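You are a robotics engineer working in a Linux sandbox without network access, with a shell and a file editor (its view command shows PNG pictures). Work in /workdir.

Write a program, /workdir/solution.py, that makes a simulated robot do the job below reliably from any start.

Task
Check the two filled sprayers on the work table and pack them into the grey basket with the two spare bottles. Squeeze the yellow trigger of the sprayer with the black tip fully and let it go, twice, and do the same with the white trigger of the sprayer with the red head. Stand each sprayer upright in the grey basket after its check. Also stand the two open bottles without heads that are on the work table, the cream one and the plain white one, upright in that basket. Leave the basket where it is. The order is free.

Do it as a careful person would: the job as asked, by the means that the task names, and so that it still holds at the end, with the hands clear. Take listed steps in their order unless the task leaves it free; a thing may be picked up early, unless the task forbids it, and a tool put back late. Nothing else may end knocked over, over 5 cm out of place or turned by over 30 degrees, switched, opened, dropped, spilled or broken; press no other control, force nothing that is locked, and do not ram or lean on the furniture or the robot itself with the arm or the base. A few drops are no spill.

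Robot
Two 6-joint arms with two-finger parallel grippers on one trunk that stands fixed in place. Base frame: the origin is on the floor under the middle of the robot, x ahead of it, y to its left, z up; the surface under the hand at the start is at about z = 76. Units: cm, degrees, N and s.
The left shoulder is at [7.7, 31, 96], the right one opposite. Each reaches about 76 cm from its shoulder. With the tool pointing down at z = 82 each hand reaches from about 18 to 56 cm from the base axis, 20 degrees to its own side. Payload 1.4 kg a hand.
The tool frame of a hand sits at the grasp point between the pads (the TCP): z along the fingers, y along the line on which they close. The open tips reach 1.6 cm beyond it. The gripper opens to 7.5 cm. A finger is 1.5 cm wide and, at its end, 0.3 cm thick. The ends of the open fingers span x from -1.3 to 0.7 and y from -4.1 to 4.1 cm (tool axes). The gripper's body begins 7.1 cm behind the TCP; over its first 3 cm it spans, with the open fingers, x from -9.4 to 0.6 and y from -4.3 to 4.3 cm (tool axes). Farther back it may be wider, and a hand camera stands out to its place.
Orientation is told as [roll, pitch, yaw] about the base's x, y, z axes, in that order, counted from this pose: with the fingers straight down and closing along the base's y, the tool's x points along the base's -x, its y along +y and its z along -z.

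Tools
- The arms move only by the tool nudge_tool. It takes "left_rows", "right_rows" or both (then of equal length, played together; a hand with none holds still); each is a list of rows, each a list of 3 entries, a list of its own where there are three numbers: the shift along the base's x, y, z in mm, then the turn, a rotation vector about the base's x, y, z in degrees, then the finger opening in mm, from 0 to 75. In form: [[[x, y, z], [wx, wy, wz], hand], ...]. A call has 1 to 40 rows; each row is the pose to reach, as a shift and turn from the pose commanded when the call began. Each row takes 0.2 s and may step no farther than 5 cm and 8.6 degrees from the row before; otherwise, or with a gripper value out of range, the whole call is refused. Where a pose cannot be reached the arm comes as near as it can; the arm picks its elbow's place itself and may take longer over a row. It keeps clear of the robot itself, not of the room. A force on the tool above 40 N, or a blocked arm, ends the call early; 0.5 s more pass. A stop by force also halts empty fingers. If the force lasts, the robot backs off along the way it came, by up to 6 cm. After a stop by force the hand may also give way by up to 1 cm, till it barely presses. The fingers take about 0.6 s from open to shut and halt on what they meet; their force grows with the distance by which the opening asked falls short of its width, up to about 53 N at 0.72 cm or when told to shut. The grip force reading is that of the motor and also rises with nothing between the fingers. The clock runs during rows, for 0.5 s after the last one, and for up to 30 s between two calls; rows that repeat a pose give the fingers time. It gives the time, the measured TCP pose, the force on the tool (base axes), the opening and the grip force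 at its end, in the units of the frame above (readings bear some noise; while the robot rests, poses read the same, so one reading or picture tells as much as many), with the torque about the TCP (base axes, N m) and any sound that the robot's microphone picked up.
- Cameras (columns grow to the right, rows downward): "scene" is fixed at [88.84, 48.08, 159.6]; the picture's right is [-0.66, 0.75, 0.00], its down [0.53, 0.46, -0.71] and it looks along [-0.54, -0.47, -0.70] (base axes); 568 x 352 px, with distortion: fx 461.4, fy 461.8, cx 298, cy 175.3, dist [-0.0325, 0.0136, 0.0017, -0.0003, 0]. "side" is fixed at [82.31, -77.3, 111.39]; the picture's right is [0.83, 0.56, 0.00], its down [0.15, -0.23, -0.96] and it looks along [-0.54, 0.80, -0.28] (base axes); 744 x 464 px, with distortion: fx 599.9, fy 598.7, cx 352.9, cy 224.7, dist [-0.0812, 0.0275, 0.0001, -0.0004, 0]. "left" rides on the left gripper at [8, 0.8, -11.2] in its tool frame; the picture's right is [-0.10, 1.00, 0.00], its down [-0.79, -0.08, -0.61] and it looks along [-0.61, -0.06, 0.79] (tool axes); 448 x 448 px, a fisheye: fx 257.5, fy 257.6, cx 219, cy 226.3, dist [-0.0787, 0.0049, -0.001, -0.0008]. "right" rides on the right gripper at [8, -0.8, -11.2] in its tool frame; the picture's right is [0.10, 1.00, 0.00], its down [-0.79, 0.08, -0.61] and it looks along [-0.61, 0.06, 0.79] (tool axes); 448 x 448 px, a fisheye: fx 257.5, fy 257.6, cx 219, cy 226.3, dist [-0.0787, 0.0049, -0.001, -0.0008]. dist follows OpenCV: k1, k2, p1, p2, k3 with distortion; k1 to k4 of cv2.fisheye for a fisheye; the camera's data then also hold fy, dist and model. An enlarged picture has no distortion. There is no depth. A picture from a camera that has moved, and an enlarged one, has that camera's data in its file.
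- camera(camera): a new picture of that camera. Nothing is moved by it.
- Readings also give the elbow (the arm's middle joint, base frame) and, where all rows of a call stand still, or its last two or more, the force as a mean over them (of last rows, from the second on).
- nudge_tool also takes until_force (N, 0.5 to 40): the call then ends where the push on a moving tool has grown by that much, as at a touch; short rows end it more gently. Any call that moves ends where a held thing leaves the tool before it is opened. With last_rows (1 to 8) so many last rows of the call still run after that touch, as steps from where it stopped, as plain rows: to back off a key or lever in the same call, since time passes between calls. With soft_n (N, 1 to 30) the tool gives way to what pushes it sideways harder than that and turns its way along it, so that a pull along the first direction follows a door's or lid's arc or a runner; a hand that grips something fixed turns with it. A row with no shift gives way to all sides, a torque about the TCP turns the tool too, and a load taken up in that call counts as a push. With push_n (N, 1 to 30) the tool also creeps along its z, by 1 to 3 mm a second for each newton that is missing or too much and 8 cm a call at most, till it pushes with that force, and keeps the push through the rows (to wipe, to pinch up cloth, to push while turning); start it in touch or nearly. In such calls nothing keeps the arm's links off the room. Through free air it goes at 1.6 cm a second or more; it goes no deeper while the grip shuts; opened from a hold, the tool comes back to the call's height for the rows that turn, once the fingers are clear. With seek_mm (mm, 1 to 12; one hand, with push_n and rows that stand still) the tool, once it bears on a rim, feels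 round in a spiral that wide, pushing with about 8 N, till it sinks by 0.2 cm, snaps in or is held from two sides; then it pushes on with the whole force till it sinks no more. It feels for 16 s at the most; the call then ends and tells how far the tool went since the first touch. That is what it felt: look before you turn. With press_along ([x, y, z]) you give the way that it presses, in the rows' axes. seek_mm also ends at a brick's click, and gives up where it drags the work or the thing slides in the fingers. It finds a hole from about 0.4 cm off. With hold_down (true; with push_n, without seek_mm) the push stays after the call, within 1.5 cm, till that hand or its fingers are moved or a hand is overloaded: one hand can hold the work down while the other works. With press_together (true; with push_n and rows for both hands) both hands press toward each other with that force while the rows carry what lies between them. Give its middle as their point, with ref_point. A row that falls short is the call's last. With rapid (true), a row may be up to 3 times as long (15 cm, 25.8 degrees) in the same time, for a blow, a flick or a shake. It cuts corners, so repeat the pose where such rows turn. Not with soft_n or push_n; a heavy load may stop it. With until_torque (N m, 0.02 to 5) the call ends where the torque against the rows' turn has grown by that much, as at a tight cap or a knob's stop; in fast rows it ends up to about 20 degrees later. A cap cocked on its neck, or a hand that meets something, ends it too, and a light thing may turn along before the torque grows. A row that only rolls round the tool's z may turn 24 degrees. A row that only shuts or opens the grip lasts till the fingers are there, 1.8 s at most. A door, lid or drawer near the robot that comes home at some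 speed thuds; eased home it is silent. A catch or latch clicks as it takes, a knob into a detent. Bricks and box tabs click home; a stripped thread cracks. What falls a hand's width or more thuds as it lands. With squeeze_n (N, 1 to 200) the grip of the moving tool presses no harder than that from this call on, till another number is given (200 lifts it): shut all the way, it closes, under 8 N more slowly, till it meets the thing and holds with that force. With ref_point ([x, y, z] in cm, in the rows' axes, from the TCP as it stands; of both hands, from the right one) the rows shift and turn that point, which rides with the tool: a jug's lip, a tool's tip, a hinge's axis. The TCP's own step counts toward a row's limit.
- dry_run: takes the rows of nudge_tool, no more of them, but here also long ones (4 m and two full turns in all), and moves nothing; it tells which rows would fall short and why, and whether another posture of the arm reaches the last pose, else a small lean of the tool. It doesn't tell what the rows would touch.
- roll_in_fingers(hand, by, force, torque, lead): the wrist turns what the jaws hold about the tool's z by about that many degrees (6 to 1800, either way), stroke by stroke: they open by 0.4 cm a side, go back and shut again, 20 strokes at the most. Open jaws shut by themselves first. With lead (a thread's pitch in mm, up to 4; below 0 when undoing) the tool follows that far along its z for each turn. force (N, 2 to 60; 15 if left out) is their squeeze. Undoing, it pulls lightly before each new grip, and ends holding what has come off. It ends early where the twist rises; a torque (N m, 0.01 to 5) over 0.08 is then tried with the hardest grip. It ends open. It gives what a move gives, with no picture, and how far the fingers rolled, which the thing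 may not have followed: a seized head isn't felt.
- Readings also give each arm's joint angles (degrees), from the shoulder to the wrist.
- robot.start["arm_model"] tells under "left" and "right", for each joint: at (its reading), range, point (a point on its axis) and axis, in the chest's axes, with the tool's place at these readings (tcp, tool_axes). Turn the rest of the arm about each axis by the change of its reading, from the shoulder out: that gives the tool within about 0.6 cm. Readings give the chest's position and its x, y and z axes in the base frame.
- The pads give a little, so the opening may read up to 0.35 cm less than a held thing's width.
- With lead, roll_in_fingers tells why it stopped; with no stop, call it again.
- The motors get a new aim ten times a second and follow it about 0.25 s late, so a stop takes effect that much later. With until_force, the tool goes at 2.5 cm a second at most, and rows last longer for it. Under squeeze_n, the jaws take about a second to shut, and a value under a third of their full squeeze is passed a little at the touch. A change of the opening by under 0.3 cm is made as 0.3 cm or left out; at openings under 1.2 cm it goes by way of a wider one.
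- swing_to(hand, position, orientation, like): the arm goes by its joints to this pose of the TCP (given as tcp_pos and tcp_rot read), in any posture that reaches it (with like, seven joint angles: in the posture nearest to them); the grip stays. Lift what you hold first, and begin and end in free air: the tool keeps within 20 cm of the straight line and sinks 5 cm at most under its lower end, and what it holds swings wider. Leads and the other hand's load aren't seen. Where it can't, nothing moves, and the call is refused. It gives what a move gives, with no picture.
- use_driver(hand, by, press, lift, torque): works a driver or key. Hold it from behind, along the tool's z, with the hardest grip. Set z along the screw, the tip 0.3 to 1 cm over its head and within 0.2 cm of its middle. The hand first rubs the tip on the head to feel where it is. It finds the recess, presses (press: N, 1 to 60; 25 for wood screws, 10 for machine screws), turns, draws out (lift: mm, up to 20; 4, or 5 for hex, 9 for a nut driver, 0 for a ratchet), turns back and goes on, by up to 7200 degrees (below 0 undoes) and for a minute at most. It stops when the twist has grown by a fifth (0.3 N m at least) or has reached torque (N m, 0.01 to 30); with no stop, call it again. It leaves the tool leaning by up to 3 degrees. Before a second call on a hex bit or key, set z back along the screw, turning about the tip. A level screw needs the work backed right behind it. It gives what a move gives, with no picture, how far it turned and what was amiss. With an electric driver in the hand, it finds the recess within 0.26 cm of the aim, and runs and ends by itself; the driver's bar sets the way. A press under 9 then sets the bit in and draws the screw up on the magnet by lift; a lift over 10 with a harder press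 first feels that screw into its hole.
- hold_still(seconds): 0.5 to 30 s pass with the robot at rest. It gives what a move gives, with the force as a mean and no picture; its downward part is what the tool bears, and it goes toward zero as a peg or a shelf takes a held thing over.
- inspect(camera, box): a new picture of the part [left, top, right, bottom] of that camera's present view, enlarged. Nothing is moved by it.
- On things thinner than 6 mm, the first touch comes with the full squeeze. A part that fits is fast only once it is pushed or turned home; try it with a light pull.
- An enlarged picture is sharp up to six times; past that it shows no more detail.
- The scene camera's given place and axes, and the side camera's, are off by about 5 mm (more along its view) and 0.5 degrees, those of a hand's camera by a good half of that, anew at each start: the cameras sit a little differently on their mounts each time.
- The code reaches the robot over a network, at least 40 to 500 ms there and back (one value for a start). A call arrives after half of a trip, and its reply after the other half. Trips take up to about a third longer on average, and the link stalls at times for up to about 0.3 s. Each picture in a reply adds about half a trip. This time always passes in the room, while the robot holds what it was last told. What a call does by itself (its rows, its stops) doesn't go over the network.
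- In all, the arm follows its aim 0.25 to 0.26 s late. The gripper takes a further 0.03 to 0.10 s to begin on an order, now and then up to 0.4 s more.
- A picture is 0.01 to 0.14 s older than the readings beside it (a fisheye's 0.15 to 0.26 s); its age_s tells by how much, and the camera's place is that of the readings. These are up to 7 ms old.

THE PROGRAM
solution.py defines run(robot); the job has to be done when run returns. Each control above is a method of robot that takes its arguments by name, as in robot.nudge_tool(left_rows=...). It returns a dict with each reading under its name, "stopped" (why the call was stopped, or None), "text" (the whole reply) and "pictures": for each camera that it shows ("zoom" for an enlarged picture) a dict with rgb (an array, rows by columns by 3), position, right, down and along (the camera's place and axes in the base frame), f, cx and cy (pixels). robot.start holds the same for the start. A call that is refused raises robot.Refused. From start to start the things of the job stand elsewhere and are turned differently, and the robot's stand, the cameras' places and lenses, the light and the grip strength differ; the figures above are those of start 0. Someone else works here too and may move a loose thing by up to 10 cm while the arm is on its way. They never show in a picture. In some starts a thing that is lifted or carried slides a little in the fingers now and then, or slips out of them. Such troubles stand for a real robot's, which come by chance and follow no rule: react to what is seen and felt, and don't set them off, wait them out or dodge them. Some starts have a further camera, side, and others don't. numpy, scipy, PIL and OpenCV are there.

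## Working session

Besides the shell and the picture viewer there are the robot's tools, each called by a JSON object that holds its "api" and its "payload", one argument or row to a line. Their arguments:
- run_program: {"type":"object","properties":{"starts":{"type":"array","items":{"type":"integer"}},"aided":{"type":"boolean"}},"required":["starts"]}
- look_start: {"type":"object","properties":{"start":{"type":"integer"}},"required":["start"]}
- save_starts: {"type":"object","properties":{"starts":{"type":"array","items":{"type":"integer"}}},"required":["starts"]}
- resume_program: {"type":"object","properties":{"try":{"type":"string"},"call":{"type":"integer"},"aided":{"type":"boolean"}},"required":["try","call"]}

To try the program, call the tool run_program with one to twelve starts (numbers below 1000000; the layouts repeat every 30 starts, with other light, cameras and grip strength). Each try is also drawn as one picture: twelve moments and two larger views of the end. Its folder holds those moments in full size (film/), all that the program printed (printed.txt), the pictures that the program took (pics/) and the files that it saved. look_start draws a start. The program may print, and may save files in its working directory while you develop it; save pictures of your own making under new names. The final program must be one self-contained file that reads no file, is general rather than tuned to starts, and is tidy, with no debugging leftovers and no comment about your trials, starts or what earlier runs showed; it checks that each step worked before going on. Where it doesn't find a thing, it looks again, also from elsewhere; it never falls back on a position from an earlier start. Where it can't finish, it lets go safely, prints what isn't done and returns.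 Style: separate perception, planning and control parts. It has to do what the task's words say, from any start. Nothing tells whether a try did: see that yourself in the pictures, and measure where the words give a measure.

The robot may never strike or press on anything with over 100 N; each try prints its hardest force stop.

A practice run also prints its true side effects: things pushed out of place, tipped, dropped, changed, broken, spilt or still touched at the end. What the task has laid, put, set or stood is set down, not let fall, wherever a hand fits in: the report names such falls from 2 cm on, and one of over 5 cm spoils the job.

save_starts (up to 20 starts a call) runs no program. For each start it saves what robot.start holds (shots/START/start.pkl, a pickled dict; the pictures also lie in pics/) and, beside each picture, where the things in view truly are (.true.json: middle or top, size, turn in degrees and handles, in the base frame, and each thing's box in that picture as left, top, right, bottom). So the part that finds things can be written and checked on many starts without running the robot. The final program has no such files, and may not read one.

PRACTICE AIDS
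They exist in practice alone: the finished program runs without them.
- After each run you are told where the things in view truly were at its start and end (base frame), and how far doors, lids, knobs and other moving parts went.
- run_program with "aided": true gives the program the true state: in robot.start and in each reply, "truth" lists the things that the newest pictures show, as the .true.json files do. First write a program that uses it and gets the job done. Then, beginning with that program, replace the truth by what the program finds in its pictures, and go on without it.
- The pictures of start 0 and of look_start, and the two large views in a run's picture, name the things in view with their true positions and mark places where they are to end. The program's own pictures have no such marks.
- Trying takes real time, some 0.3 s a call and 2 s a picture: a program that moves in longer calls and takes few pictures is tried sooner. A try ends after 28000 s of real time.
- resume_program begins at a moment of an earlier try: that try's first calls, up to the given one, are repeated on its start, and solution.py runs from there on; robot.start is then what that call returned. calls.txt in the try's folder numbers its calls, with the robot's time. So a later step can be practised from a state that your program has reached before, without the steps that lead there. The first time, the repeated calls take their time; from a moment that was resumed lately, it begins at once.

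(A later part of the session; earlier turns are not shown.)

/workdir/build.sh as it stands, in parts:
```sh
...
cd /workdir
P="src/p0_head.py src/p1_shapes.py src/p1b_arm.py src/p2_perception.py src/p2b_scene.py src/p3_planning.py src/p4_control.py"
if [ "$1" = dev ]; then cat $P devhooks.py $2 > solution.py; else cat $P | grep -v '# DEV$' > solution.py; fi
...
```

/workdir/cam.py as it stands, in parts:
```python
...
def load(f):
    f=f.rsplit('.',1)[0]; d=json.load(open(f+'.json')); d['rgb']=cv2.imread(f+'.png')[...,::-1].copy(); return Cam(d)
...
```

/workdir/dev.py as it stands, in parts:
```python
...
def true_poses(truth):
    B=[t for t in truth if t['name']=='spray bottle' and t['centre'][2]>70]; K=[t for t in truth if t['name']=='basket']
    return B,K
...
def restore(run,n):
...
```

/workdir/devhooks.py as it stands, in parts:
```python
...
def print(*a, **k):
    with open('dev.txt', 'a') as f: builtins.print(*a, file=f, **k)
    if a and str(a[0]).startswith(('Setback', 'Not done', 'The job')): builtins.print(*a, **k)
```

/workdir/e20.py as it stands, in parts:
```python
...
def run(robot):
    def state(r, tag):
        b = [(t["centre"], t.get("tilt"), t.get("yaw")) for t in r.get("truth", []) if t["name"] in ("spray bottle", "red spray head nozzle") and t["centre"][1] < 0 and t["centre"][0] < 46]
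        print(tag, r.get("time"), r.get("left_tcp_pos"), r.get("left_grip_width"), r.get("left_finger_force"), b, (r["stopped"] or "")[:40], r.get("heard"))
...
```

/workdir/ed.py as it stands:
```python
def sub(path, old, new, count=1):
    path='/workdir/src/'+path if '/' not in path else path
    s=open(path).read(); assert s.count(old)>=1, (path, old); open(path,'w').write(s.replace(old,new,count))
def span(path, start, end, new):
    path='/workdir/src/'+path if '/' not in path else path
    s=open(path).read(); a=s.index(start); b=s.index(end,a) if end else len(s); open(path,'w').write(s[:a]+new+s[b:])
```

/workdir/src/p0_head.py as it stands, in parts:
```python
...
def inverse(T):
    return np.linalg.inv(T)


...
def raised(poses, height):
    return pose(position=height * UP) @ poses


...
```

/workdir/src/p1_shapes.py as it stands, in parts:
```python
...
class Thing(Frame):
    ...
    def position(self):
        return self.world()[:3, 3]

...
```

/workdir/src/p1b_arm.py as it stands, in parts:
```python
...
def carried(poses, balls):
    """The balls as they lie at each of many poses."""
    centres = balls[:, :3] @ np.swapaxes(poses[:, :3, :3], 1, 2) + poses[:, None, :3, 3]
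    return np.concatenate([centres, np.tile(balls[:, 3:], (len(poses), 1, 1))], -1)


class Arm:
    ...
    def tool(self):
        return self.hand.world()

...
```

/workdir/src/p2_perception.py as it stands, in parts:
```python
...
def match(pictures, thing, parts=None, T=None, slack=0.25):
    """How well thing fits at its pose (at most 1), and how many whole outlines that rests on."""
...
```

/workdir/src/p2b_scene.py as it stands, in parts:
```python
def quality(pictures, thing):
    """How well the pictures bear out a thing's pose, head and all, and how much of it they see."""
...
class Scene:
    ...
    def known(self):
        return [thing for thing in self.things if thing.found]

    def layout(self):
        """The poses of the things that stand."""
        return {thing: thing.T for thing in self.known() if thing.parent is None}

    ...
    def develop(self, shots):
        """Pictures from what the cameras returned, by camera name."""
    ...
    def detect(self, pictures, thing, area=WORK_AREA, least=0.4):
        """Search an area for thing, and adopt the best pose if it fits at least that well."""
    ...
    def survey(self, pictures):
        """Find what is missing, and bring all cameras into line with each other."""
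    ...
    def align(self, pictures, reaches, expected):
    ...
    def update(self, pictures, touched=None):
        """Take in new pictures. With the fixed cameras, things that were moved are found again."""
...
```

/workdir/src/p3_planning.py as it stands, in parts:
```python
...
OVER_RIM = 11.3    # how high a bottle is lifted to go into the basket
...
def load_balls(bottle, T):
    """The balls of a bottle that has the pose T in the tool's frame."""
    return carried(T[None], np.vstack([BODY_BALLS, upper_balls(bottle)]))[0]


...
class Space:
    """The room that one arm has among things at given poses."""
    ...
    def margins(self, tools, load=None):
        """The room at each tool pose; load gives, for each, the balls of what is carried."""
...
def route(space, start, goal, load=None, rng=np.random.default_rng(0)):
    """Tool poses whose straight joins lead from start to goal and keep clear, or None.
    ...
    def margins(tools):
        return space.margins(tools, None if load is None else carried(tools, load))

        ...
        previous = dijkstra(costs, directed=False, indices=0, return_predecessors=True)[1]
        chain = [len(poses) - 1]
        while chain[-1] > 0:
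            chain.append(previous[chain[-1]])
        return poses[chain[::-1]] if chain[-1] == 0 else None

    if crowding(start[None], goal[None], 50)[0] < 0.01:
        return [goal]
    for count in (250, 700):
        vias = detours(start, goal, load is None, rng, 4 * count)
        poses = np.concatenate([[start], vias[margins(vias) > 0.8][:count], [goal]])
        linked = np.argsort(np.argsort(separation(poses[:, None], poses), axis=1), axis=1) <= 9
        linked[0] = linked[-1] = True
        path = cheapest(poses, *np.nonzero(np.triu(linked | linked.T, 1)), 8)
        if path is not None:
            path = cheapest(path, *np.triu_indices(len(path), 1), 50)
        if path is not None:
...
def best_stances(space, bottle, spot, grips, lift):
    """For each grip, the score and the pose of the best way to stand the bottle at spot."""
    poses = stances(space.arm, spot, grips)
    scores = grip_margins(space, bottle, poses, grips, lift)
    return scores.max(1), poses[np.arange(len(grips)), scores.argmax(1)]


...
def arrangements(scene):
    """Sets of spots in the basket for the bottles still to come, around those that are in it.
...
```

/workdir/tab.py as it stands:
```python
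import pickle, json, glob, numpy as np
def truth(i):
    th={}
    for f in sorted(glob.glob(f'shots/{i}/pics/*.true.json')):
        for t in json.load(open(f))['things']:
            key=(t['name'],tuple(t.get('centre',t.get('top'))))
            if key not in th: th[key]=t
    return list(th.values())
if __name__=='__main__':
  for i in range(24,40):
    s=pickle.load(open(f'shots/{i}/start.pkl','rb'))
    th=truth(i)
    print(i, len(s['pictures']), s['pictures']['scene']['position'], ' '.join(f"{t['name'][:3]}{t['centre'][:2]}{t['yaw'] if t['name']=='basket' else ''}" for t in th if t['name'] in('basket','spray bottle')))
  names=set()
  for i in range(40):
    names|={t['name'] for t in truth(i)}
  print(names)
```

```bash
cd /workdir && cat dev.py; cat t2.py | head -40; python3 - <<'E'
import pickle,numpy as np
for n in (1,14,15,16,17,18,25):
    d=pickle.load(open(f'runs/024_start20033/look{n:03d}.pkl','rb'))
    print(n,[(np.round(t['centre'],1).tolist(),t.get('turn') or t.get('yaw')) for t in d['truth'] if t['name']=='spray bottle'])
print([t for t in d['truth']][:3])
E
grep -n -A22 "PICK second" runs/024_start20033/dev.txt | head -30 | cut -c1-150
```

```text
import pickle,sys,time,glob
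for f in sorted(glob.glob('/workdir/src/p*.py'),key=lambda f:f.replace('_','0')): exec(compile(open(f).read(),f,'exec'))
np.set_printoptions(precision=2,suppress=True,linewidth=170)
def draw(pic_rgb,camera,scene,k=2):
    im=cv2.resize(pic_rgb[...,::-1],None,fx=k,fy=k,interpolation=cv2.INTER_CUBIC)
    for t in scene.known():
        o=Outline(t.parts,t.world(),camera,0.5)
        for u in camera.project(o.points):
            cv2.circle(im,tuple(np.round((u+.5)*k-.5).astype(int).tolist()),1,(0,255,0),-1)
    return im
def true_poses(truth):
    B=[t for t in truth if t['name']=='spray bottle' and t['centre'][2]>70]; K=[t for t in truth if t['name']=='basket']
    return B,K
def errors(scene,truth):
    B,K=true_poses(truth); out=[]
    for t in scene.things:
        if not t.found: out.append('MISSING'); continue
        p=t.position(); c=K if t is scene.basket else B
        if not c: out.append('?'); continue
        b=min(c,key=lambda b:np.hypot(*(p[:2]-b['centre'][:2])))
        e=p[:2]-b['centre'][:2]; a=np.degrees(heading_of(t.world()))-b['yaw']
        out.append(f'{e[0]:.1f},{e[1]:.1f}'+(f',{(a+90)%180-90:.0f}°' if t is scene.basket else f',{a%360-180:.0f}°' if t.has_head else ''))
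    return ' | '.join(out)
def restore(run,n):
    s=pickle.load(open(f'{run}/start.pkl','rb')); L=pickle.load(open(f'{run}/look{n:03d}.pkl','rb')); st=L['state']
    sc=Scene(s)
    for k,(r,h,w,*m) in st['arms'].items():
        a=sc.arms[k]; a.reading.T,a.hand.T,a.width=r,h,w
        if m: a.sightings,a.offsets,a.covariance,a.remainder=m
    for k,(T,w,aimed) in st['cams'].items(): c=sc.cameras[k]; c.T,c.wood,c.aimed=T,w,aimed
    for t,(T,par,found,packed,pivot,angle) in zip(sc.things,st['things']):
        t.T,t.found,t.packed,t.pivot=T,found,packed,pivot
        if par: t.parent=sc.arms[par].hand; sc.arms[par].load=t
        if angle: t.show_trigger(angle)
    return sc,L
def sheet(ims,cols,path,size=None):
    if size: ims=[cv2.resize(i,size,interpolation=cv2.INTER_AREA) for i in ims]
    ims=list(ims)+[ims[0]*0]*(-len(ims)%cols)
    cv2.imwrite(path,np.vstack([np.hstack(ims[i:i+cols]) for i in range(0,len(ims),cols)]))
from dev import *
from tab import truth
import io,contextlib
for i in range(int(sys.argv[1]),int(sys.argv[2])):
    s=pickle.load(open(f'shots/{i}/start.pkl','rb'))
    for names in (['scene'],):
        sc=Scene(s); P=sc.develop({k:s['pictures'][k] for k in names})
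        f=io.StringIO()
        with contextlib.redirect_stdout(f):
            for t in sc.things: sc.detect(P,t)
        print(i,errors(sc,truth(i)),'  ',' '.join('/'.join(l.split()[-2:]) for l in f.getvalue().splitlines()))
1 [([37.0, 27.0, 83.7], -90.0), ([37.0, -27.0, 83.7], 90.0), ([62.2, -35.2, 83.7], 179.0), ([53.8, 27.3, 83.7], -74.0)]
14 [([37.0, 27.0, 83.7], -90.0), ([37.0, -27.0, 83.7], 90.0), ([54.8, -2.5, 84.0], -146.0), ([53.8, 27.3, 83.7], -74.0)]
15 [([37.0, 27.0, 83.7], -90.0), ([37.0, -27.0, 83.7], 90.0), ([54.8, -2.5, 84.0], -146.0), ([53.8, 27.3, 83.7], -74.0)]
16 [([37.1, 27.1, 83.7], -92.0), ([37.0, -27.0, 83.7], 90.0), ([54.8, -2.5, 84.0], -146.0), ([53.8, 27.3, 83.7], -74.0)]
17 [([39.4, 28.7, 83.7], -136.0), ([37.0, -27.0, 83.7], 90.0), ([54.8, -2.5, 84.0], -146.0), ([53.8, 27.3, 83.7], -74.0)]
18 [([39.4, 28.7, 83.7], -136.0), ([37.0, -27.0, 83.7], 90.0), ([54.8, -2.5, 84.0], -146.0), ([53.8, 27.3, 83.7], -74.0)]
25 [([39.4, 28.7, 83.7], -136.0), ([37.0, -27.0, 83.7], 90.0), ([54.8, -2.5, 84.0], -146.0), ([53.8, 27.3, 83.7], -74.0)]
[{'name': 'black-tipped spray head trigger', 'centre': [41.8, 31.1, 92.4], 'handles': [[42.5, 31.8, 91.1]], 'moves': 'turns', 'axis': [-0.7, 0.72, 0.0], 'pivot': [41.7, 30.9, 94.9], 'now': -0.0, 'shut_open': [0.0, 20.0]}, {'name': 'spray bottle', 'centre': [39.4, 28.7, 83.7], 'size': [9.1, 9.1, 15.5], 'yaw': -136.0, 'tilt': 0, 'foot_top_z': [76.0, 91.5]}, {'name': 'grey basket', 'top': [46.7, 3.5, 76.3], 'size': [27.6, 19.2], 'yaw': 173.0}]
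108:PICK second open bottle left 2.0 pitch 145 [ 0.   0.  12.8]
109- 0.63/2.0 0.81/2.0 0.63/1.5 0.69/1.6
110- 0.65/2.8 0.80/2.2 0.69/2.5 0.71/2.6
111-   agree l 0.71 step [ 0.  -0.1 -0.1 -0.1  0.   0.1]
112-  look015 c88 
113- 0.62/1.9 0.80/2.0 0.64/1.5 0.68/1.6
114- 0.62/2.5 0.80/2.0 0.63/2.5 0.67/2.6
115-   agree l 0.61 step [ 0.1 -0.  -0.2 -0.   0.2 -0.1]
116-  look016 c92 
117-   settle 5.42 0.55 0.30 sag [-0.3 -0.5 -0.6]
118- 0.00/0.0 0.00/0.0 0.00/0.0 0.00/0.0
119-   agree l 0.26 step [ 0.2 -0.5  0.1 -0.4  0.5 -0.8]
120-  look017 c95 n bottle[-2.1, -1.4, 0.0]
121-Setback: the hand's camera does not make out the second open bottle.
122- 0.62/1.9 0.80/2.0 0.68/1.5 0.17/1.6   detect second open bottle [39.5 28.5 76. ] 0.72 1.6
123-
124-   detect sprayer with the black tip [ 81.9 -50.2  76. ] 0.01 0.51
125- 0.65/3.8 0.82/3.5 0.68/3.2 0.68/3.1
126-   detect sprayer with the black tip [25.3 51.8 76. ] -0.17 0.96
127- 0.65/3.8 0.82/3.5 0.68/3.2 0.67/3.1
128-   agree l 0.69 step [-0.   0.  -0.  -0.1 -0.1  0.1]
129-   agree r 0.68 step [-0.1  0.   0.  -0.1 -0.4 -0.2]
130-  look018 c100 
--
185:PICK second open bottle left 2.0 pitch 145 [ 0.   0.  12.8]
186- 0.62/1.9 0.79/2.0 0.70/1.5 0.70/1.6
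187- 0.63/2.7 0.81/2.0 0.71/2.5 0.70/2.6
188-   agree l 0.68 step [ 0.1 -0.1 -0.1  0.1  0.   0.2]
189-  look025 c136 
190- 0.62/1.9 0.81/2.0 0.68/1.5 0.69/1.6
```

{"api": "save_starts", "payload": {
  "starts": [30100,30101,30102,30103,30104,30105,30106,30107,30108,30109,30110,30111,30112,30113,30114,30115,30116,30117,30118,30119]
}}

```text
shots/30100: start.pkl, pics/000_scene.true.json, pics/000_right.true.json, pics/000_left.true.json, pics/000_side.true.json
shots/30101: start.pkl, pics/000_scene.true.json, pics/000_right.true.json, pics/000_left.true.json, pics/000_side.true.json
shots/30102: start.pkl, pics/000_scene.true.json, pics/000_right.true.json, pics/000_left.true.json, pics/000_side.true.json
shots/30103: start.pkl, pics/000_scene.true.json, pics/000_right.true.json, pics/000_left.true.json, pics/000_side.true.json
shots/30104: start.pkl, pics/000_scene.true.json, pics/000_right.true.json, pics/000_left.true.json, pics/000_side.true.json
shots/30105: start.pkl, pics/000_scene.true.json, pics/000_right.true.json, pics/000_left.true.json, pics/000_side.true.json
shots/30106: start.pkl, pics/000_scene.true.json, pics/000_right.true.json, pics/000_left.true.json, pics/000_side.true.json
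shots/30107: start.pkl, pics/000_scene.true.json, pics/000_right.true.json, pics/000_left.true.json, pics/000_side.true.json
shots/30108: start.pkl, pics/000_scene.true.json, pics/000_right.true.json, pics/000_left.true.json, pics/000_side.true.json
shots/30109: start.pkl, pics/000_scene.true.json, pics/000_right.true.json, pics/000_left.true.json, pics/000_side.true.json
shots/30110: start.pkl, pics/000_scene.true.json, pics/000_right.true.json, pics/000_left.true.json, pics/000_side.true.json
shots/30111: start.pkl, pics/000_scene.true.json, pics/000_right.true.json, pics/000_left.true.json, pics/000_side.true.json
shots/30112: start.pkl, pics/000_scene.true.json, pics/000_right.true.json, pics/000_left.true.json, pics/000_side.true.json
shots/30113: start.pkl, pics/000_scene.true.json, pics/000_right.true.json, pics/000_left.true.json, pics/000_side.true.json
shots/30114: start.pkl, pics/000_scene.true.json, pics/000_right.true.json, pics/000_left.true.json, pics/000_side.true.json
shots/30115: start.pkl, pics/000_scene.true.json, pics/000_right.true.json, pics/000_left.true.json, pics/000_side.true.json
shots/30116: start.pkl, pics/000_scene.true.json, pics/000_right.true.json, pics/000_left.true.json, pics/000_side.true.json
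shots/30117: start.pkl, pics/000_scene.true.json, pics/000_right.true.json, pics/000_left.true.json, pics/000_side.true.json
shots/30118: start.pkl, pics/000_scene.true.json, pics/000_right.true.json, pics/000_left.true.json, pics/000_side.true.json
shots/30119: start.pkl, pics/000_scene.true.json, pics/000_right.true.json, pics/000_left.true.json, pics/000_side.true.json
```

```bash
cd /workdir && python3 - <<'E'
s=open('ts.py').read()
s=s.replace("""        if not tr: return d+' no truth'
""","""        if not tr: return d+' no truth'
        tr=tr+s.get('truth',[])
""").replace("B,K=true_poses(tr); bad=[]","""B,K=true_poses(tr); bad=[]
    K=K or [dict(t,centre=t['top']) for t in tr if t['name']=='grey basket']""")
open('ts.py','w').write(s)
E
export OMP_NUM_THREADS=1 OPENBLAS_NUM_THREADS=1; python3 ts.py runs/024_* runs/016_* shots/301*
```

```text
runs/024_start10019 4cams 5s 0.66 0.8 0.78 0.97 0.81 
runs/024_start1006 4cams 5s 0.53 0.43 0.69 0.8 0.87 
runs/024_start12001 4cams 6s 0.51 0.72 0.8 0.93 0.84 
runs/024_start13004 4cams 5s 0.68 0.65 0.77 0.92 0.82 
runs/024_start14010 4cams 5s 0.68 0.7 0.63 0.9 0.77 
runs/024_start15014 4cams 5s 0.63 0.78 0.76 0.94 0.87 
runs/024_start16027 4cams 5s 0.67 0.71 0.81 0.92 0.82 
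runs/024_start17003 4cams 5s 0.41 0.77 0.77 0.86 0.93 
runs/024_start18008 4cams 6s 0.67 0.75 0.81 0.95 0.86 
runs/024_start19021 4cams 7s 0.39 0.62 0.72 0.96 0.68 0.66 
runs/024_start20033 4cams 6s 0.51 0.75 0.79 0.87 0.94 
runs/024_start5000 4cams 6s 0.51 0.65 0.79 0.89 0.83 
runs/016_start10019 4cams 6s 0.66 0.79 0.78 0.97 0.81 
runs/016_start1006 4cams 5s 0.53 0.64 0.69 0.8 0.87 
runs/016_start11011 4cams 5s 0.58 0.51 0.79 0.9 0.85 
runs/016_start2027 4cams 5s 0.49 0.79 0.79 0.9 0.89 
runs/016_start3018 4cams 5s 0.57 0.69 0.73 0.92 0.71 
runs/016_start4009 4cams 6s 0.64 0.65 0.78 0.9 0.83 
runs/016_start5000 4cams 6s 0.5 0.65 0.79 0.89 0.83 
runs/016_start6022 4cams 6s 0.46 0.69 0.74 0.86 0.83 
runs/016_start7013 4cams 5s 0.57 0.67 0.72 0.9 0.91 
runs/016_start8006 4cams 5s 0.47 0.68 0.79 0.95 0.83 
runs/016_start9 4cams 6s 0.59 0.75 0.8 0.93 0.8 
runs/016_start9027 4cams 5s 0.42 0.67 0.74 0.74 0.8 
shots/30100 4cams 5s 0.43 0.73 0.7 0.79 0.82 
shots/30101 4cams 6s 0.4 0.56 0.65 0.91 0.8 0.62 
shots/30102 4cams 4s 0.57 0.57 0.71 0.9 0.82 
shots/30103 4cams 6s 0.56 0.78 0.76 0.77 0.89 
shots/30104 4cams 6s 0.62 0.67 0.71 0.91 0.98 
shots/30105 4cams 6s 0.55 0.67 0.7 0.83 0.89 
shots/30106 4cams 5s 0.71 0.79 0.68 0.95 0.88 
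shots/30107 4cams 6s 0.53 0.71 0.71 0.95 0.95 
shots/30108 4cams 5s 0.61 0.68 0.76 0.77 0.97 
shots/30109 4cams 6s 0.7 0.65 0.81 0.93 0.85 
shots/30110 4cams 6s 0.64 0.68 0.65 0.73 0.9 
shots/30111 4cams 5s 0.69 0.78 0.78 0.88 0.87 
shots/30112 4cams 6s 0.63 0.77 0.77 0.89 0.94 
shots/30113 4cams 8s 0.37 0.33 0.56 0.77 0.79 0.6 0.86 0.93 
shots/30114 4cams 5s 0.59 0.71 0.76 0.87 0.83 
shots/30115 4cams 5s 0.61 0.74 0.86 0.88 0.79 
shots/30116 4cams 5s 0.6 0.62 0.66 0.94 0.87 
shots/30117 4cams 5s 0.44 0.81 0.74 0.86 0.95 
shots/30118 4cams 7s 0.51 0.73 0.5 0.96 0.9 0.88 
shots/30119 4cams 7s 0.42 0.43 0.9 0.94 0.74 0.81 
```

{"api": "save_starts", "payload": {
  "starts": [30120,30121,30122,30123,30124,30125,30126,30127,30128,30129,30130,30131,30132,30133,30134,30135,30136,30137,30138,30139]
}}

```text
shots/30120: start.pkl, pics/000_scene.true.json, pics/000_right.true.json, pics/000_left.true.json, pics/000_side.true.json
shots/30121: start.pkl, pics/000_scene.true.json, pics/000_right.true.json, pics/000_left.true.json, pics/000_side.true.json
shots/30122: start.pkl, pics/000_scene.true.json, pics/000_right.true.json, pics/000_left.true.json, pics/000_side.true.json
shots/30123: start.pkl, pics/000_scene.true.json, pics/000_right.true.json, pics/000_left.true.json, pics/000_side.true.json
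shots/30124: start.pkl, pics/000_scene.true.json, pics/000_right.true.json, pics/000_left.true.json, pics/000_side.true.json
shots/30125: start.pkl, pics/000_scene.true.json, pics/000_right.true.json, pics/000_left.true.json, pics/000_side.true.json
shots/30126: start.pkl, pics/000_scene.true.json, pics/000_right.true.json, pics/000_left.true.json, pics/000_side.true.json
shots/30127: start.pkl, pics/000_scene.true.json, pics/000_right.true.json, pics/000_left.true.json, pics/000_side.true.json
shots/30128: start.pkl, pics/000_scene.true.json, pics/000_right.true.json, pics/000_left.true.json, pics/000_side.true.json
shots/30129: start.pkl, pics/000_scene.true.json, pics/000_right.true.json, pics/000_left.true.json, pics/000_side.true.json
shots/30130: start.pkl, pics/000_scene.true.json, pics/000_right.true.json, pics/000_left.true.json, pics/000_side.true.json
shots/30131: start.pkl, pics/000_scene.true.json, pics/000_right.true.json, pics/000_left.true.json, pics/000_side.true.json
shots/30132: start.pkl, pics/000_scene.true.json, pics/000_right.true.json, pics/000_left.true.json, pics/000_side.true.json
shots/30133: start.pkl, pics/000_scene.true.json, pics/000_right.true.json, pics/000_left.true.json, pics/000_side.true.json
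shots/30134: start.pkl, pics/000_scene.true.json, pics/000_right.true.json, pics/000_left.true.json, pics/000_side.true.json
shots/30135: start.pkl, pics/000_scene.true.json, pics/000_right.true.json, pics/000_left.true.json, pics/000_side.true.json
shots/30136: start.pkl, pics/000_scene.true.json, pics/000_right.true.json, pics/000_left.true.json, pics/000_side.true.json
shots/30137: start.pkl, pics/000_scene.true.json, pics/000_right.true.json, pics/000_left.true.json, pics/000_side.true.json
shots/30138: start.pkl, pics/000_scene.true.json, pics/000_right.true.json, pics/000_left.true.json, pics/000_side.true.json
shots/30139: start.pkl, pics/000_scene.true.json, pics/000_right.true.json, pics/000_left.true.json, pics/000_side.true.json
```

{"api": "save_starts", "payload": {
  "starts": [30140,30141,30142,30143,30144,30145,30146,30147,30148,30149,30150,30151,30152,30153,30154,30155,30156,30157,30158,30159]
}}

```text
shots/30140: start.pkl, pics/000_scene.true.json, pics/000_right.true.json, pics/000_left.true.json, pics/000_side.true.json
shots/30141: start.pkl, pics/000_scene.true.json, pics/000_right.true.json, pics/000_left.true.json, pics/000_side.true.json
shots/30142: start.pkl, pics/000_scene.true.json, pics/000_right.true.json, pics/000_left.true.json, pics/000_side.true.json
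shots/30143: start.pkl, pics/000_scene.true.json, pics/000_right.true.json, pics/000_left.true.json, pics/000_side.true.json
shots/30144: start.pkl, pics/000_scene.true.json, pics/000_right.true.json, pics/000_left.true.json, pics/000_side.true.json
shots/30145: start.pkl, pics/000_scene.true.json, pics/000_right.true.json, pics/000_left.true.json, pics/000_side.true.json
shots/30146: start.pkl, pics/000_scene.true.json, pics/000_right.true.json, pics/000_left.true.json, pics/000_side.true.json
shots/30147: start.pkl, pics/000_scene.true.json, pics/000_right.true.json, pics/000_left.true.json, pics/000_side.true.json
shots/30148: start.pkl, pics/000_scene.true.json, pics/000_right.true.json, pics/000_left.true.json, pics/000_side.true.json
shots/30149: start.pkl, pics/000_scene.true.json, pics/000_right.true.json, pics/000_left.true.json, pics/000_side.true.json
shots/30150: start.pkl, pics/000_scene.true.json, pics/000_right.true.json, pics/000_left.true.json, pics/000_side.true.json
shots/30151: start.pkl, pics/000_scene.true.json, pics/000_right.true.json, pics/000_left.true.json, pics/000_side.true.json
shots/30152: start.pkl, pics/000_scene.true.json, pics/000_right.true.json, pics/000_left.true.json, pics/000_side.true.json
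shots/30153: start.pkl, pics/000_scene.true.json, pics/000_right.true.json, pics/000_left.true.json, pics/000_side.true.json
shots/30154: start.pkl, pics/000_scene.true.json, pics/000_right.true.json, pics/000_left.true.json, pics/000_side.true.json
shots/30155: start.pkl, pics/000_scene.true.json, pics/000_right.true.json, pics/000_left.true.json, pics/000_side.true.json
shots/30156: start.pkl, pics/000_scene.true.json, pics/000_right.true.json, pics/000_left.true.json, pics/000_side.true.json
shots/30157: start.pkl, pics/000_scene.true.json, pics/000_right.true.json, pics/000_left.true.json, pics/000_side.true.json
shots/30158: start.pkl, pics/000_scene.true.json, pics/000_right.true.json, pics/000_left.true.json, pics/000_side.true.json
shots/30159: start.pkl, pics/000_scene.true.json, pics/000_right.true.json, pics/000_left.true.json, pics/000_side.true.json
```

```bash
cd /workdir && python3 - <<'E'
s=open('ts.py').read()
s=s.replace("    f=io.StringIO(); t0","""    if os.environ.get('NOSIDE'): shots={k:v for k,v in shots.items() if k!='side'}; sc.cameras.pop('side')
    f=io.StringIO(); t0""")
open('ts.py','w').write(s)
E
export OMP_NUM_THREADS=1 OPENBLAS_NUM_THREADS=1; python3 ts.py shots/301[2-5]* > v/ts1.txt; grep -c . v/ts1.txt; grep -c 4cams v/ts1.txt; grep BAD v/ts1.txt; awk 'NF>8' v/ts1.txt; echo NOSIDE; NOSIDE=1 python3 ts.py runs/024_* runs/016_* shots/301* > v/ts2.txt; grep BAD v/ts2.txt; awk 'NF>8' v/ts2.txt | grep -v BAD
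```

```text
40
40
shots/30142 4cams 19s 0.35 0.44 0.35 0.39 0.39 0.38 0.35 0.39 0.39 0.34 0.17 0.35 0.35 0.34 0.17 0.35 0.35 BAD MISSING grey basket; MISSING sprayer with the black tip; MISSING first open bottle; MISSING second open bottle
shots/30122 4cams 8s 0.39 0.37 0.51 0.87 0.84 0.54 0.75 
shots/30142 4cams 19s 0.35 0.44 0.35 0.39 0.39 0.38 0.35 0.39 0.39 0.34 0.17 0.35 0.35 0.34 0.17 0.35 0.35 BAD MISSING grey basket; MISSING sprayer with the black tip; MISSING first open bottle; MISSING second open bottle
shots/30155 4cams 7s 0.41 0.33 0.41 0.52 0.74 0.76 0.86 
NOSIDE
runs/016_start11011 3cams 4s 0.74 0.86 0.62 0.99 0.93 BAD second open bottle e1.3
shots/30100 3cams 3s 0.73 0.86 0.82 0.79 0.98 BAD grey basket e1.8; sprayer with the red head e2.1; sprayer with the black tip e1.5; first open bottle e2.1; second open bottle e1.4
shots/30113 3cams 3s 0.75 0.85 0.81 0.86 0.97 BAD sprayer with the red head e1.2
shots/30117 3cams 5s 0.62 0.15 0.83 0.78 0.83 0.16 0.68 0.8 BAD sprayer with the red head a-150 x38
shots/30130 3cams 3s 0.55 0.81 0.77 0.91 0.99 BAD sprayer with the red head e1.2; second open bottle e1.2
shots/30131 3cams 3s 0.93 0.89 0.71 0.99 0.94 BAD sprayer with the black tip e1.3; second open bottle e1.3
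shots/30138 3cams 3s 0.69 0.81 0.82 0.78 0.97 BAD sprayer with the black tip e1.3; second open bottle e1.2
shots/30149 3cams 3s 0.71 0.71 0.87 0.97 0.93 BAD sprayer with the black tip e1.3; second open bottle e1.3
shots/30158 3cams 3s 0.67 0.8 0.78 0.98 0.94 BAD sprayer with the red head e1.3
shots/30101 3cams 5s 0.71 0.3 0.78 0.94 0.77 0.36 0.74 
shots/30115 3cams 5s 0.65 0.79 0.08 0.98 0.93 0.09 0.91 
shots/30119 3cams 5s 0.67 0.11 0.91 0.93 0.31 0.13 0.31 0.95 0.89 
shots/30122 3cams 5s 0.58 0.77 0.8 0.88 0.97 0.81 0.82 
shots/30142 3cams 4s 0.6 0.61 0.8 0.84 0.99 0.85 
shots/30147 3cams 4s 0.67 0.77 0.73 0.92 0.75 -0.19 0.79 
shots/30148 3cams 5s 0.52 0.04 0.81 0.72 0.98 0.04 0.83 
shots/30152 3cams 5s 0.52 0.04 0.84 0.69 0.95 0.05 0.8 
shots/30154 3cams 4s 0.64 0.66 0.85 0.98 0.78 0.79 
shots/30159 3cams 5s 0.59 0.78 0.91 0.95 0.73 0.91 0.73 0.86 0.8 
```

```bash
cd /workdir && python3 - <<'E'
from ed import *
sub('p2b_scene.py','''                if not thing.found and self.detect(views, thing):
                    self.align(views, (8, 5, 3), expected)
''','''                # The cameras disagree until they have been aligned on a first find.
                if not thing.found and self.detect(views if self.known() else views[:1], thing):
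                    self.align(views, (12, 8, 5, 3), expected)
''')
E
export OMP_NUM_THREADS=1 OPENBLAS_NUM_THREADS=1; python3 ts.py runs/024_* runs/016_* runs/015_* shots/301* shots/[0-9] shots/[1-3][0-9] > v/ts1.txt; grep -c . v/ts1.txt; grep BAD v/ts1.txt; awk 'NF>8' v/ts1.txt;  awk '{for(i=4;i<=8;i++) if($i<0.55) {print; break}}' v/ts1.txt
```

```text
132
runs/024_start1006 4cams 6s 0.75 0.39 0.46 0.8 0.84 0.68 
runs/016_start1006 4cams 5s 0.75 0.38 0.44 0.8 0.84 0.68 
shots/30118 4cams 6s 0.65 0.73 0.64 0.96 0.9 0.88 
shots/30119 4cams 6s 0.67 0.43 0.9 0.94 0.74 0.81 
shots/28 4cams 6s 0.3 0.79 0.78 0.92 0.78 0.56 
shots/39 4cams 5s 0.76 0.32 0.7 0.89 0.49 0.74 
runs/024_start1006 4cams 6s 0.75 0.39 0.46 0.8 0.84 0.68 
runs/016_start1006 4cams 5s 0.75 0.38 0.44 0.8 0.84 0.68 
runs/016_start11011 4cams 5s 0.74 0.51 0.79 0.9 0.85 
runs/015_start14 4cams 4s 0.76 0.48 0.73 0.9 0.76 
shots/30113 4cams 4s 0.75 0.51 0.83 0.89 0.93 
shots/30119 4cams 6s 0.67 0.43 0.9 0.94 0.74 0.81 
shots/30140 4cams 5s 0.79 0.49 0.69 0.88 0.73 
shots/30148 4cams 5s 0.52 0.76 0.81 0.94 0.78 
shots/30152 4cams 5s 0.52 0.57 0.76 0.75 0.89 
shots/30155 4cams 5s 0.59 0.45 0.77 0.83 0.87 
shots/2 4cams 5s 0.41 0.78 0.61 0.91 0.79 
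shots/14 4cams 5s 0.76 0.47 0.77 0.91 0.76 
shots/28 4cams 6s 0.3 0.79 0.78 0.92 0.78 0.56 
shots/39 4cams 5s 0.76 0.32 0.7 0.89 0.49 0.74 
```

```bash
cd /workdir && grep -h "^Setback" runs/01[3-6]_*/dev.txt runs/024_*/dev.txt | cut -c1-110 | sort | uniq -c; for d in runs/01[5-6]_* runs/024_*; do n=$(awk '/look001/{f=1} f&&/detect/' $d/dev.txt | wc -l); [ $n -gt 0 ] && echo $d $n; done; grep -n -B3 -A28 "PICK sprayer with the red" runs/024_start12001/dev.txt | grep -v "^[0-9]*- [-0-9]" | head -50 | cut -c1-150
```

```text
      1 Setback: a move of the right arm was refused: row 1 steps farther than a row can; nothing moved.
      1 Setback: the hand's camera does not make out the second open bottle.
      1 Setback: the left arm stopped in row 6 (left hand): the held thing left the tool; the commanded pose is now th
      1 Setback: the right arm did not get where it was sent.
      1 Setback: the right arm stopped in row 7 (right hand): the held thing left the tool; the commanded pose is now 
      1 Setback: the right arm stopped in row 8 (right hand): the held thing left the tool; the commanded pose is now 
      5 Setback: the sprayer with the black tip cannot be brought into the basket.
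      1 Setback: the trigger of the sprayer with the black tip did not go all the way in.
      1 Setback: there is no clear way for the left arm.
runs/015_start10 22
runs/015_start11 9
runs/015_start14 105
runs/015_start15 40
runs/015_start21 8
runs/015_start3 34
runs/015_start4 18
runs/015_start9 21
runs/016_start10019 33
runs/016_start1006 52
runs/016_start11011 6
runs/016_start2027 34
runs/016_start3018 43
runs/016_start4009 39
runs/016_start5000 147
runs/016_start6022 10
runs/016_start7013 6
runs/016_start8006 20
runs/016_start9 22
runs/016_start9027 68
runs/024_start10019 30
runs/024_start1006 58
runs/024_start12001 12
runs/024_start13004 58
runs/024_start14010 72
runs/024_start15014 7
runs/024_start16027 53
runs/024_start17003 13
runs/024_start18008 38
runs/024_start19021 35
runs/024_start20033 220
runs/024_start5000 21
94-  look016 c82 red head[0.3, 0.6, -0.0] lack tip[0.5, 0.2, -0.0] n bottle[0.4, 0.3, -0.3]
95-   released 7.46 0.0
96-   settle 0.26 sag [-0.   0.1 -0.5]
97:PICK sprayer with the red head left 1.6 pitch 130 [ 0.8  0.  18.3]
100-   agree l 0.70 step [ 0.2  0.3 -0.1 -0.5 -0.1 -0.3]
101-  look017 c89 red head[0.4, 0.5, -0.0] lack tip[0.5, 0.2, -0.0]
104-   agree l 0.71 step [ 0.2  0.2 -0.2  0.2  0.3 -0.1]
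105-  look018 c93 red head[0.4, 0.5, -0.0] lack tip[0.5, 0.2, -0.0]
106-   settle 5.31 0.27 sag [ 0.3 -0.4 -0.1]
108-   agree l 0.66 step [ 0.1  0.1 -0.1  0.2 -0.2 -0. ]
109-  look019 c95 red head[0.4, 0.5, -0.0] lack tip[0.5, 0.2, -0.0]
110-   gripped 1.84 42.7
111-   settle 2.15r 1.06r 0.80 0.36 sag [ 0.4 -1.1  3.8]
114-   agree l 0.43 step [ 0.2 -0.1  0.1  0.   0.1 -0.1]
115-  look020 c103 red head[0.4, 0.5, 0.0] tilt 1/1 lack tip[0.5, 0.2, -0.0]
116-   load 1.82 [ 0.78  0.03 18.56] 130 z 77.73 q [0.6  0.74]
117-Setback: there is no clear way for the left arm.
120-   agree l 0.40 step [ 0.  -0.1  0.   0.1  0.  -0. ]
121-  look021 c108 red head[0.4, 0.4, -0.0] tilt 0/0 lack tip[0.5, 0.2, -0.0]
122-   load 1.82 [ 0.75  0.05 18.55] 129 z 78.4 q [0.55 0.75]
123-   settle 0.58 0.46 0.10 sag [ 0.6 -1.1  3.6]
124-   lower 1.07 -> 0.09 [ 0.6 -1.   3.1]
125-   lower 0.09 -> 0.07 [ 0.5 -0.8  2.3]
--
139-   agree l 0.67 step [-0.2 -0.  -0.1  0.2 -0.5  0.3]
140-   agree r 0.77 step [ 0.   0.   0.1 -0.4 -0.  -0. ]
141-  look024 c127 red head[0.3, 0.5, 0.0] n bottle[0.4, 0.4, -0.3]
142:PICK sprayer with the red head left 1.6 pitch 125 [ 0.8  0.  18.2]
145-   agree l 0.68 step [ 0.1  0.2 -0.2 -0.6 -0.  -0.2]
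146-  look025 c131 red head[0.3, 0.5, -0.0]
149-   agree l 0.66 step [ 0.1  0.2 -0.2  0.1  0.3 -0.2]
150-  look026 c135 red head[0.3, 0.5, -0.0]
151-   settle 5.31 0.27 sag [ 0.3 -0.7 -0.3]
153-   agree l 0.65 step [ 0.1  0.  -0.   0.1  0.1 -0.1]
154-  look027 c137 red head[0.3, 0.5, -0.0]
155-   gripped 1.82 42.4
156-   settle 2.12r 1.00r 0.84 0.15 sag [ 0.5 -1.4  3.4]
159-   agree l 0.34 step [ 0.1 -0.   0.1  0.1  0.1 -0.1]
160-  look028 c145 red head[0.3, 0.4, 0.1] tilt 1/1
161-   load 1.82 [ 0.77  0.04 18.22] 125 z 78.29 q [0.62 0.72]
164-   agree l 0.73 step [ 0.1 -0.   0.1  0.3  0.3  0.1]
165-  look029 c151 red head[0.4, 0.3, -0.1] tilt 2/1
166-   load 1.82 [ 0.61 -0.03 18.2 ] 125 z 88.21 q [0.67 0.71]
167-PLACE [3.  4.8 0.3]
168-   settle 0.64r 0.23 sag [ 1.  -1.   3.2]
169-   settle 1.02 0.07 sag [ 1.4 -1.3  2.4]
170-   lower 0.94 -> -0.03 [ 1.4 -1.3  2. ]
```

```bash
cd /workdir && grep -h "load" runs/024_*/dev.txt | awk '{print}' | cut -c1-80 | head -0; python3 - <<'E'
import glob,re,numpy as np
# how the load's pose in the hand changes between looks (slides)
for d in sorted(glob.glob('runs/024_*')+glob.glob('runs/016_*')):
    seq=[];name=None
    for l in list(open(d+'/dev.txt'))+['PICK end']:
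        if l.startswith('PICK'):
            if seq:
                a=np.array(seq); ch=np.abs(a-a[0]).max(0)
                if ch[:3].max()>0.55 or ch[3]>5: print(d,name,np.round(a,1).tolist())
            seq=[];name=' '.join(l.split()[1:6])
        m=re.match(r'\s+load \S+ \[(.*?)\] (\d+)',l)
        if m: seq.append([*map(float,m[1].split()),float(m[2])])
E
```

```text
runs/024_start10019 second open bottle left 1.9 [[-0.0, 0.0, 13.2, 144.0], [0.5, 0.0, 13.1, 146.0], [0.5, 0.0, 13.1, 145.0]]
runs/024_start16027 first open bottle left 1.8 [[0.0, 0.0, 13.2, 135.0], [0.1, 0.0, 13.7, 134.0], [0.2, 0.0, 13.8, 133.0]]
runs/024_start17003 first open bottle right 1.8 [[-0.2, -0.0, 13.1, 135.0], [-0.0, -0.0, 13.9, 135.0], [0.1, -0.0, 13.9, 133.0]]
```

```bash
cd /workdir && cat > t10.py <<'E'
from dev import *
import io,contextlib
sc,L=restore('runs/024_start12001',20)
with contextlib.redirect_stdout(io.StringIO()): sc.update(sc.develop(L['shots']))
arm=sc.arms['left']; sp=Space(sc,arm,sc.layout()); load=load_balls(arm.load,arm.load.T)
print(arm.tool()[:3,3],[ (t.name,t.position()) for t in sc.things])
for gap,spots in arrangements(sc):
  for spot in spots:
    s,t=best_stances(sp,arm.load,spot,inverse(arm.load.T)[None],OVER_RIM)
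    if s[0]<=0: continue
    goal=raised(t[0],OVER_RIM)@inverse(arm.load.T)
    t0=time.time(); r=[route(sp,arm.tool(),goal,load) for _ in range(4)]
    e=np.array([arm.tool(),goal])
    print(round(gap,1),spot,round(s[0],1),sp.margins(e,carried(e,load)),[None if p is None else len(p) for p in r],round(time.time()-t0,1))
u=np.array([raised(arm.tool(),h) for h in range(0,20,2)]); print(sp.margins(u,carried(u,load)))
E
python3 t10.py
```

```text
[ 37.45 -21.63  96.27] [('grey basket', array([42.33,  0.84, 76.  ])), ('sprayer with the red head', array([ 37.38, -20.45,  77.74])), ('sprayer with the black tip', array([37.53, 32.23, 76.  ])), ('first open bottle', array([52.26, -2.23, 76.  ])), ('second open bottle', array([ 52.28, -20.59,  76.  ]))]
2.0 [32.64  3.73 76.3 ] 2.0 [1.62 3.78] [5, 5, 3, 3] 1.0
2.0 [40.36 -4.47 76.3 ] 1.9 [1.62 3.99] [4, 4, 3, 4] 1.8
2.0 [44.29  6.14 76.3 ] 1.9 [1.62 3.95] [4, 4, 4, 4] 1.6
1.3 [32.64  3.73 76.3 ] 2.0 [1.62 3.78] [4, 4, 4, 4] 1.0
1.3 [38.79 -4.8  76.3 ] 1.9 [1.62 4.01] [4, 3, 4, 4] 1.1
1.3 [43.02  5.88 76.3 ] 2.0 [1.62 3.95] [4, 4, 5, 3] 1.9
1.1 [34.58 -5.67 76.3 ] 1.9 [1.62 3.65] [3, 4, 4, 4] 1.0
1.1 [36.69  4.58 76.3 ] 2.0 [1.62 3.96] [3, 4, 5, 3] 3.4
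1.1 [46.95  6.71 76.3 ] 1.9 [1.62 3.94] [3, 4, 3, 3] 2.7
0.7 [34.58 -5.67 76.3 ] 1.9 [1.62 3.66] [4, 3, 5, 4] 1.0
0.7 [38.42  4.93 76.3 ] 2.0 [1.62 3.96] [4, 4, 4, None] 1.9
0.7 [49.85  7.41 76.3 ] 1.9 [1.62 3.87] [4, 4, 4, 5] 1.1
[ 1.62  0.72 -0.23 -1.23 -2.31 -3.43 -4.6  -5.82 -7.08 -8.37]
```

```bash
cd /workdir && python3 - <<'E'
from ed import *
sub('p3_planning.py','for count in (250, 700):','for count in (250, 500, 750, 1000):')
import pickle,numpy as np
for n in (13,14,15,16,30):
    d=pickle.load(open(f'runs/016_start5000/look{n:03d}.pkl','rb'))
    print(n,[t for t in d['truth'] if t['centre' if 'centre' in t else 'top'][1]<-30 and t['name']!='red spray head nozzle'])
E
cat e21.py
```

```text
13 []
14 [{'name': 'red spray head trigger', 'centre': [39.6, -49.6, 78.1], 'handles': [[39.2, -48.5, 77.1]], 'moves': 'turns', 'axis': [0.94, 0.07, -0.33], 'pivot': [40.0, -52.1, 78.6], 'now': -0.0, 'shut_open': [0.0, 20.0]}, {'name': 'spray bottle', 'centre': [39.9, -40.6, 80.6], 'size': [9.1, 9.1, 15.5], 'yaw': 20.0, 'tilt': 85, 'foot_top_z': [74.2, 87.1]}, {'name': 'red spray head', 'centre': [40.0, -43.7, 80.5], 'size': [8.2, 3.3, 19.9], 'yaw': 20.0, 'tilt': 85, 'foot_top_z': [75.2, 85.8]}]
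15 [{'name': 'red spray head trigger', 'centre': [39.6, -49.6, 78.1], 'handles': [[39.2, -48.5, 77.1]], 'moves': 'turns', 'axis': [0.94, 0.07, -0.33], 'pivot': [40.0, -52.1, 78.6], 'now': -0.0, 'shut_open': [0.0, 20.0]}, {'name': 'spray bottle', 'centre': [39.9, -40.6, 80.6], 'size': [9.1, 9.1, 15.5], 'yaw': 20.0, 'tilt': 85, 'foot_top_z': [74.2, 87.1]}, {'name': 'red spray head', 'centre': [40.0, -43.7, 80.5], 'size': [8.2, 3.3, 19.9], 'yaw': 20.0, 'tilt': 85, 'foot_top_z': [75.2, 85.8]}]
16 [{'name': 'red spray head trigger', 'centre': [39.6, -49.6, 78.1], 'handles': [[39.2, -48.5, 77.1]], 'moves': 'turns', 'axis': [0.94, 0.07, -0.33], 'pivot': [40.0, -52.1, 78.6], 'now': -0.0, 'shut_open': [0.0, 20.0]}, {'name': 'spray bottle', 'centre': [39.9, -40.6, 80.6], 'size': [9.1, 9.1, 15.5], 'yaw': 20.0, 'tilt': 85, 'foot_top_z': [74.2, 87.1]}, {'name': 'red spray head', 'centre': [40.0, -43.7, 80.5], 'size': [8.2, 3.3, 19.9], 'yaw': 20.0, 'tilt': 85, 'foot_top_z': [75.2, 85.8]}]
30 [{'name': 'red spray head trigger', 'centre': [39.6, -49.6, 78.1], 'handles': [[39.2, -48.5, 77.1]], 'moves': 'turns', 'axis': [0.94, 0.07, -0.33], 'pivot': [40.0, -52.1, 78.6], 'now': -0.0, 'shut_open': [0.0, 20.0]}, {'name': 'spray bottle', 'centre': [39.9, -40.6, 80.6], 'size': [9.1, 9.1, 15.5], 'yaw': 20.0, 'tilt': 85, 'foot_top_z': [74.2, 87.1]}]

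def run(robot):
    import builtins
    job = Job(robot); sc = job.scene; job.rise(); job.survey()
    s = sc.sprayers[0]
    for name, pitch, heading, at in CASES:
        arm = sc.arms[name]
        job.pick(Transfer(1, arm, s, pose(tool_axes(pitch, heading), at), s.T, None))
        def tr(r): return [(t["centre"], t.get("tilt"), t.get("yaw")) for t in r["truth"] if t["name"] == "spray bottle" and t["centre"][1] < 0 and t["centre"][0] < 46]
        builtins.print("held", np.round(inverse(s.T)[:3, 3], 2), tr(job.driver.last))
        try:
            for k in range(8):
                job.driver.follow(arm, [raised(arm.tool(), 0.5)], 0.5)
                builtins.print(k, arm.width, job.driver.last[name + "_finger_force"], tr(job.driver.last))
        except Setback as e:
            builtins.print(str(e)[:60], tr(job.driver.last))
        builtins.print(tr(robot.hold_still(seconds=1)))
CASES = [("right", 10, 0, (0.8, 0, 18.4))]
```

View /workdir/runs/016_start5000/look014.jpg

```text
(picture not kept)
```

```bash
cd /workdir && cp -r src src_bak4 && cat > t11.py <<'E'
# final-survey qualities
from dev import *
import io,contextlib
for d in sorted(glob.glob('runs/024_*')+glob.glob('runs/016_*')):
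    n=int(sorted(glob.glob(d+'/look*.pkl'))[-1][-7:-4])
    sc,L=restore(d,n)
    with contextlib.redirect_stdout(io.StringIO()):
        P=sc.develop(L['shots']); sc.survey(P)
    print(d,' '.join('%.2f/%.1f'%quality(P,t) for t in sc.known()),'|',' '.join('%.2f/%.1f'%quality([p for p in P if p.camera is not sc.cameras['side']],t) for t in sc.known()))
E
python3 t11.py
```

```text
runs/016_start10019 0.66/3.1 0.68/2.9 0.67/2.6 0.57/2.4 0.71/1.8 | 0.65/2.5 0.67/2.4 0.67/2.0 0.57/1.8 0.70/1.3
runs/016_start1006 0.66/2.9 0.63/2.8 0.64/2.4 0.62/2.1 0.64/2.2 | 0.70/2.5 0.65/2.2 0.64/1.9 0.63/1.8 0.64/2.2
runs/016_start11011 0.68/2.9 0.62/3.0 0.67/3.1 0.64/2.2 0.62/2.3 | 0.75/2.2 0.61/2.2 0.64/2.4 0.66/1.7 0.62/2.2
runs/016_start2027 0.64/3.2 0.60/3.1 0.55/2.8 0.66/2.2 0.64/2.0 | 0.66/2.3 0.52/2.5 0.59/2.2 0.71/1.7 0.59/1.4
runs/016_start3018 0.62/3.1 0.53/2.7 0.56/2.6 0.66/2.1 0.58/2.0 | 0.66/2.2 0.49/1.9 0.55/2.3 0.72/1.6 0.54/1.5
runs/016_start4009 0.70/3.1 0.53/3.0 0.59/2.9 0.58/1.5 0.69/1.7 | 0.71/2.3 0.56/2.3 0.56/2.2 0.54/1.2 0.69/1.5
runs/016_start5000 0.65/3.1 0.65/2.8 0.63/1.6 0.63/2.7 | 0.69/2.3 0.62/2.1 0.68/1.1 0.63/2.3
runs/016_start6022 0.64/3.1 0.65/2.9 0.63/3.0 0.60/2.5 0.65/2.2 | 0.71/2.3 0.64/2.1 0.60/2.3 0.64/2.0 0.63/1.8
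runs/016_start7013 0.60/3.2 0.62/3.0 0.63/3.2 0.69/2.2 0.59/1.3 | 0.63/2.4 0.63/2.3 0.61/2.4 0.68/1.7 0.58/1.3
runs/016_start8006 0.64/3.1 0.57/3.1 0.62/2.3 0.64/1.8 0.58/2.4 | 0.67/2.4 0.53/2.3 0.59/1.5 0.66/1.2 0.55/2.0
runs/016_start9 0.62/2.9 0.63/2.6 0.56/2.7 0.64/2.4 0.54/2.2 | 0.63/2.0 0.65/2.1 0.58/2.0 0.68/1.8 0.50/1.8
runs/016_start9027 0.61/3.2 0.54/2.9 0.63/2.7 0.69/2.1 0.57/2.0 | 0.66/2.4 0.53/2.2 0.63/2.4 0.73/1.7 0.60/1.7
runs/024_start10019 0.65/3.0 0.57/3.1 0.67/2.5 0.67/2.1 0.70/1.7 | 0.64/2.4 0.60/2.4 0.67/1.9 0.65/1.7 0.68/1.4
runs/024_start1006 0.67/2.9 0.62/2.7 0.63/2.4 0.62/2.1 0.64/2.2 | 0.71/2.5 0.64/2.1 0.62/1.9 0.63/1.7 0.64/2.2
runs/024_start12001 0.65/3.0 0.60/2.8 0.61/3.1 0.65/2.1 0.58/2.2 | 0.69/2.2 0.59/2.0 0.55/2.3 0.64/1.5 0.56/1.9
runs/024_start13004 0.68/3.3 0.56/2.0 0.61/2.9 0.61/1.9 0.61/2.3 | 0.73/2.5 0.52/1.2 0.59/2.3 0.60/1.6 0.60/1.7
runs/024_start14010 0.66/3.3 0.57/1.9 0.59/3.0 0.56/2.1 0.58/1.9 | 0.71/2.5 0.56/1.4 0.59/2.3 0.58/1.6 0.56/1.7
runs/024_start15014 0.66/3.1 0.58/2.8 0.56/2.6 0.60/1.5 0.67/2.0 | 0.70/2.4 0.52/2.0 0.48/2.0 0.60/1.0 0.67/1.4
runs/024_start16027 0.66/3.3 0.61/3.0 0.62/2.5 0.57/2.3 0.61/1.9 | 0.72/2.5 0.62/2.4 0.69/1.8 0.59/1.8 0.59/1.7
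runs/024_start17003 0.67/3.3 0.63/3.0 0.65/3.2 0.71/2.1 0.61/2.0 | 0.70/2.4 0.57/2.2 0.65/2.5 0.68/1.5 0.64/1.4
runs/024_start18008 0.66/3.2 0.62/3.2 0.61/2.9 0.61/2.5 0.61/2.2 | 0.70/2.4 0.59/2.5 0.61/2.2 0.62/2.0 0.60/1.8
runs/024_start19021 0.66/2.9 0.61/2.9 0.66/3.2 0.55/2.5 0.64/2.1 | 0.68/2.2 0.62/2.2 0.62/2.4 0.57/2.0 0.62/1.6
runs/024_start20033 0.63/2.9 0.68/2.2 0.67/2.5 0.66/1.9 0.88/2.2 | 0.67/2.0 0.69/1.5 0.64/1.6 0.73/1.4 0.88/1.6
runs/024_start5000 0.62/3.2 0.55/2.2 0.70/2.3 0.63/2.3 0.62/2.3 | 0.67/2.4 0.51/1.5 0.68/1.7 0.62/1.8 0.61/2.0
```

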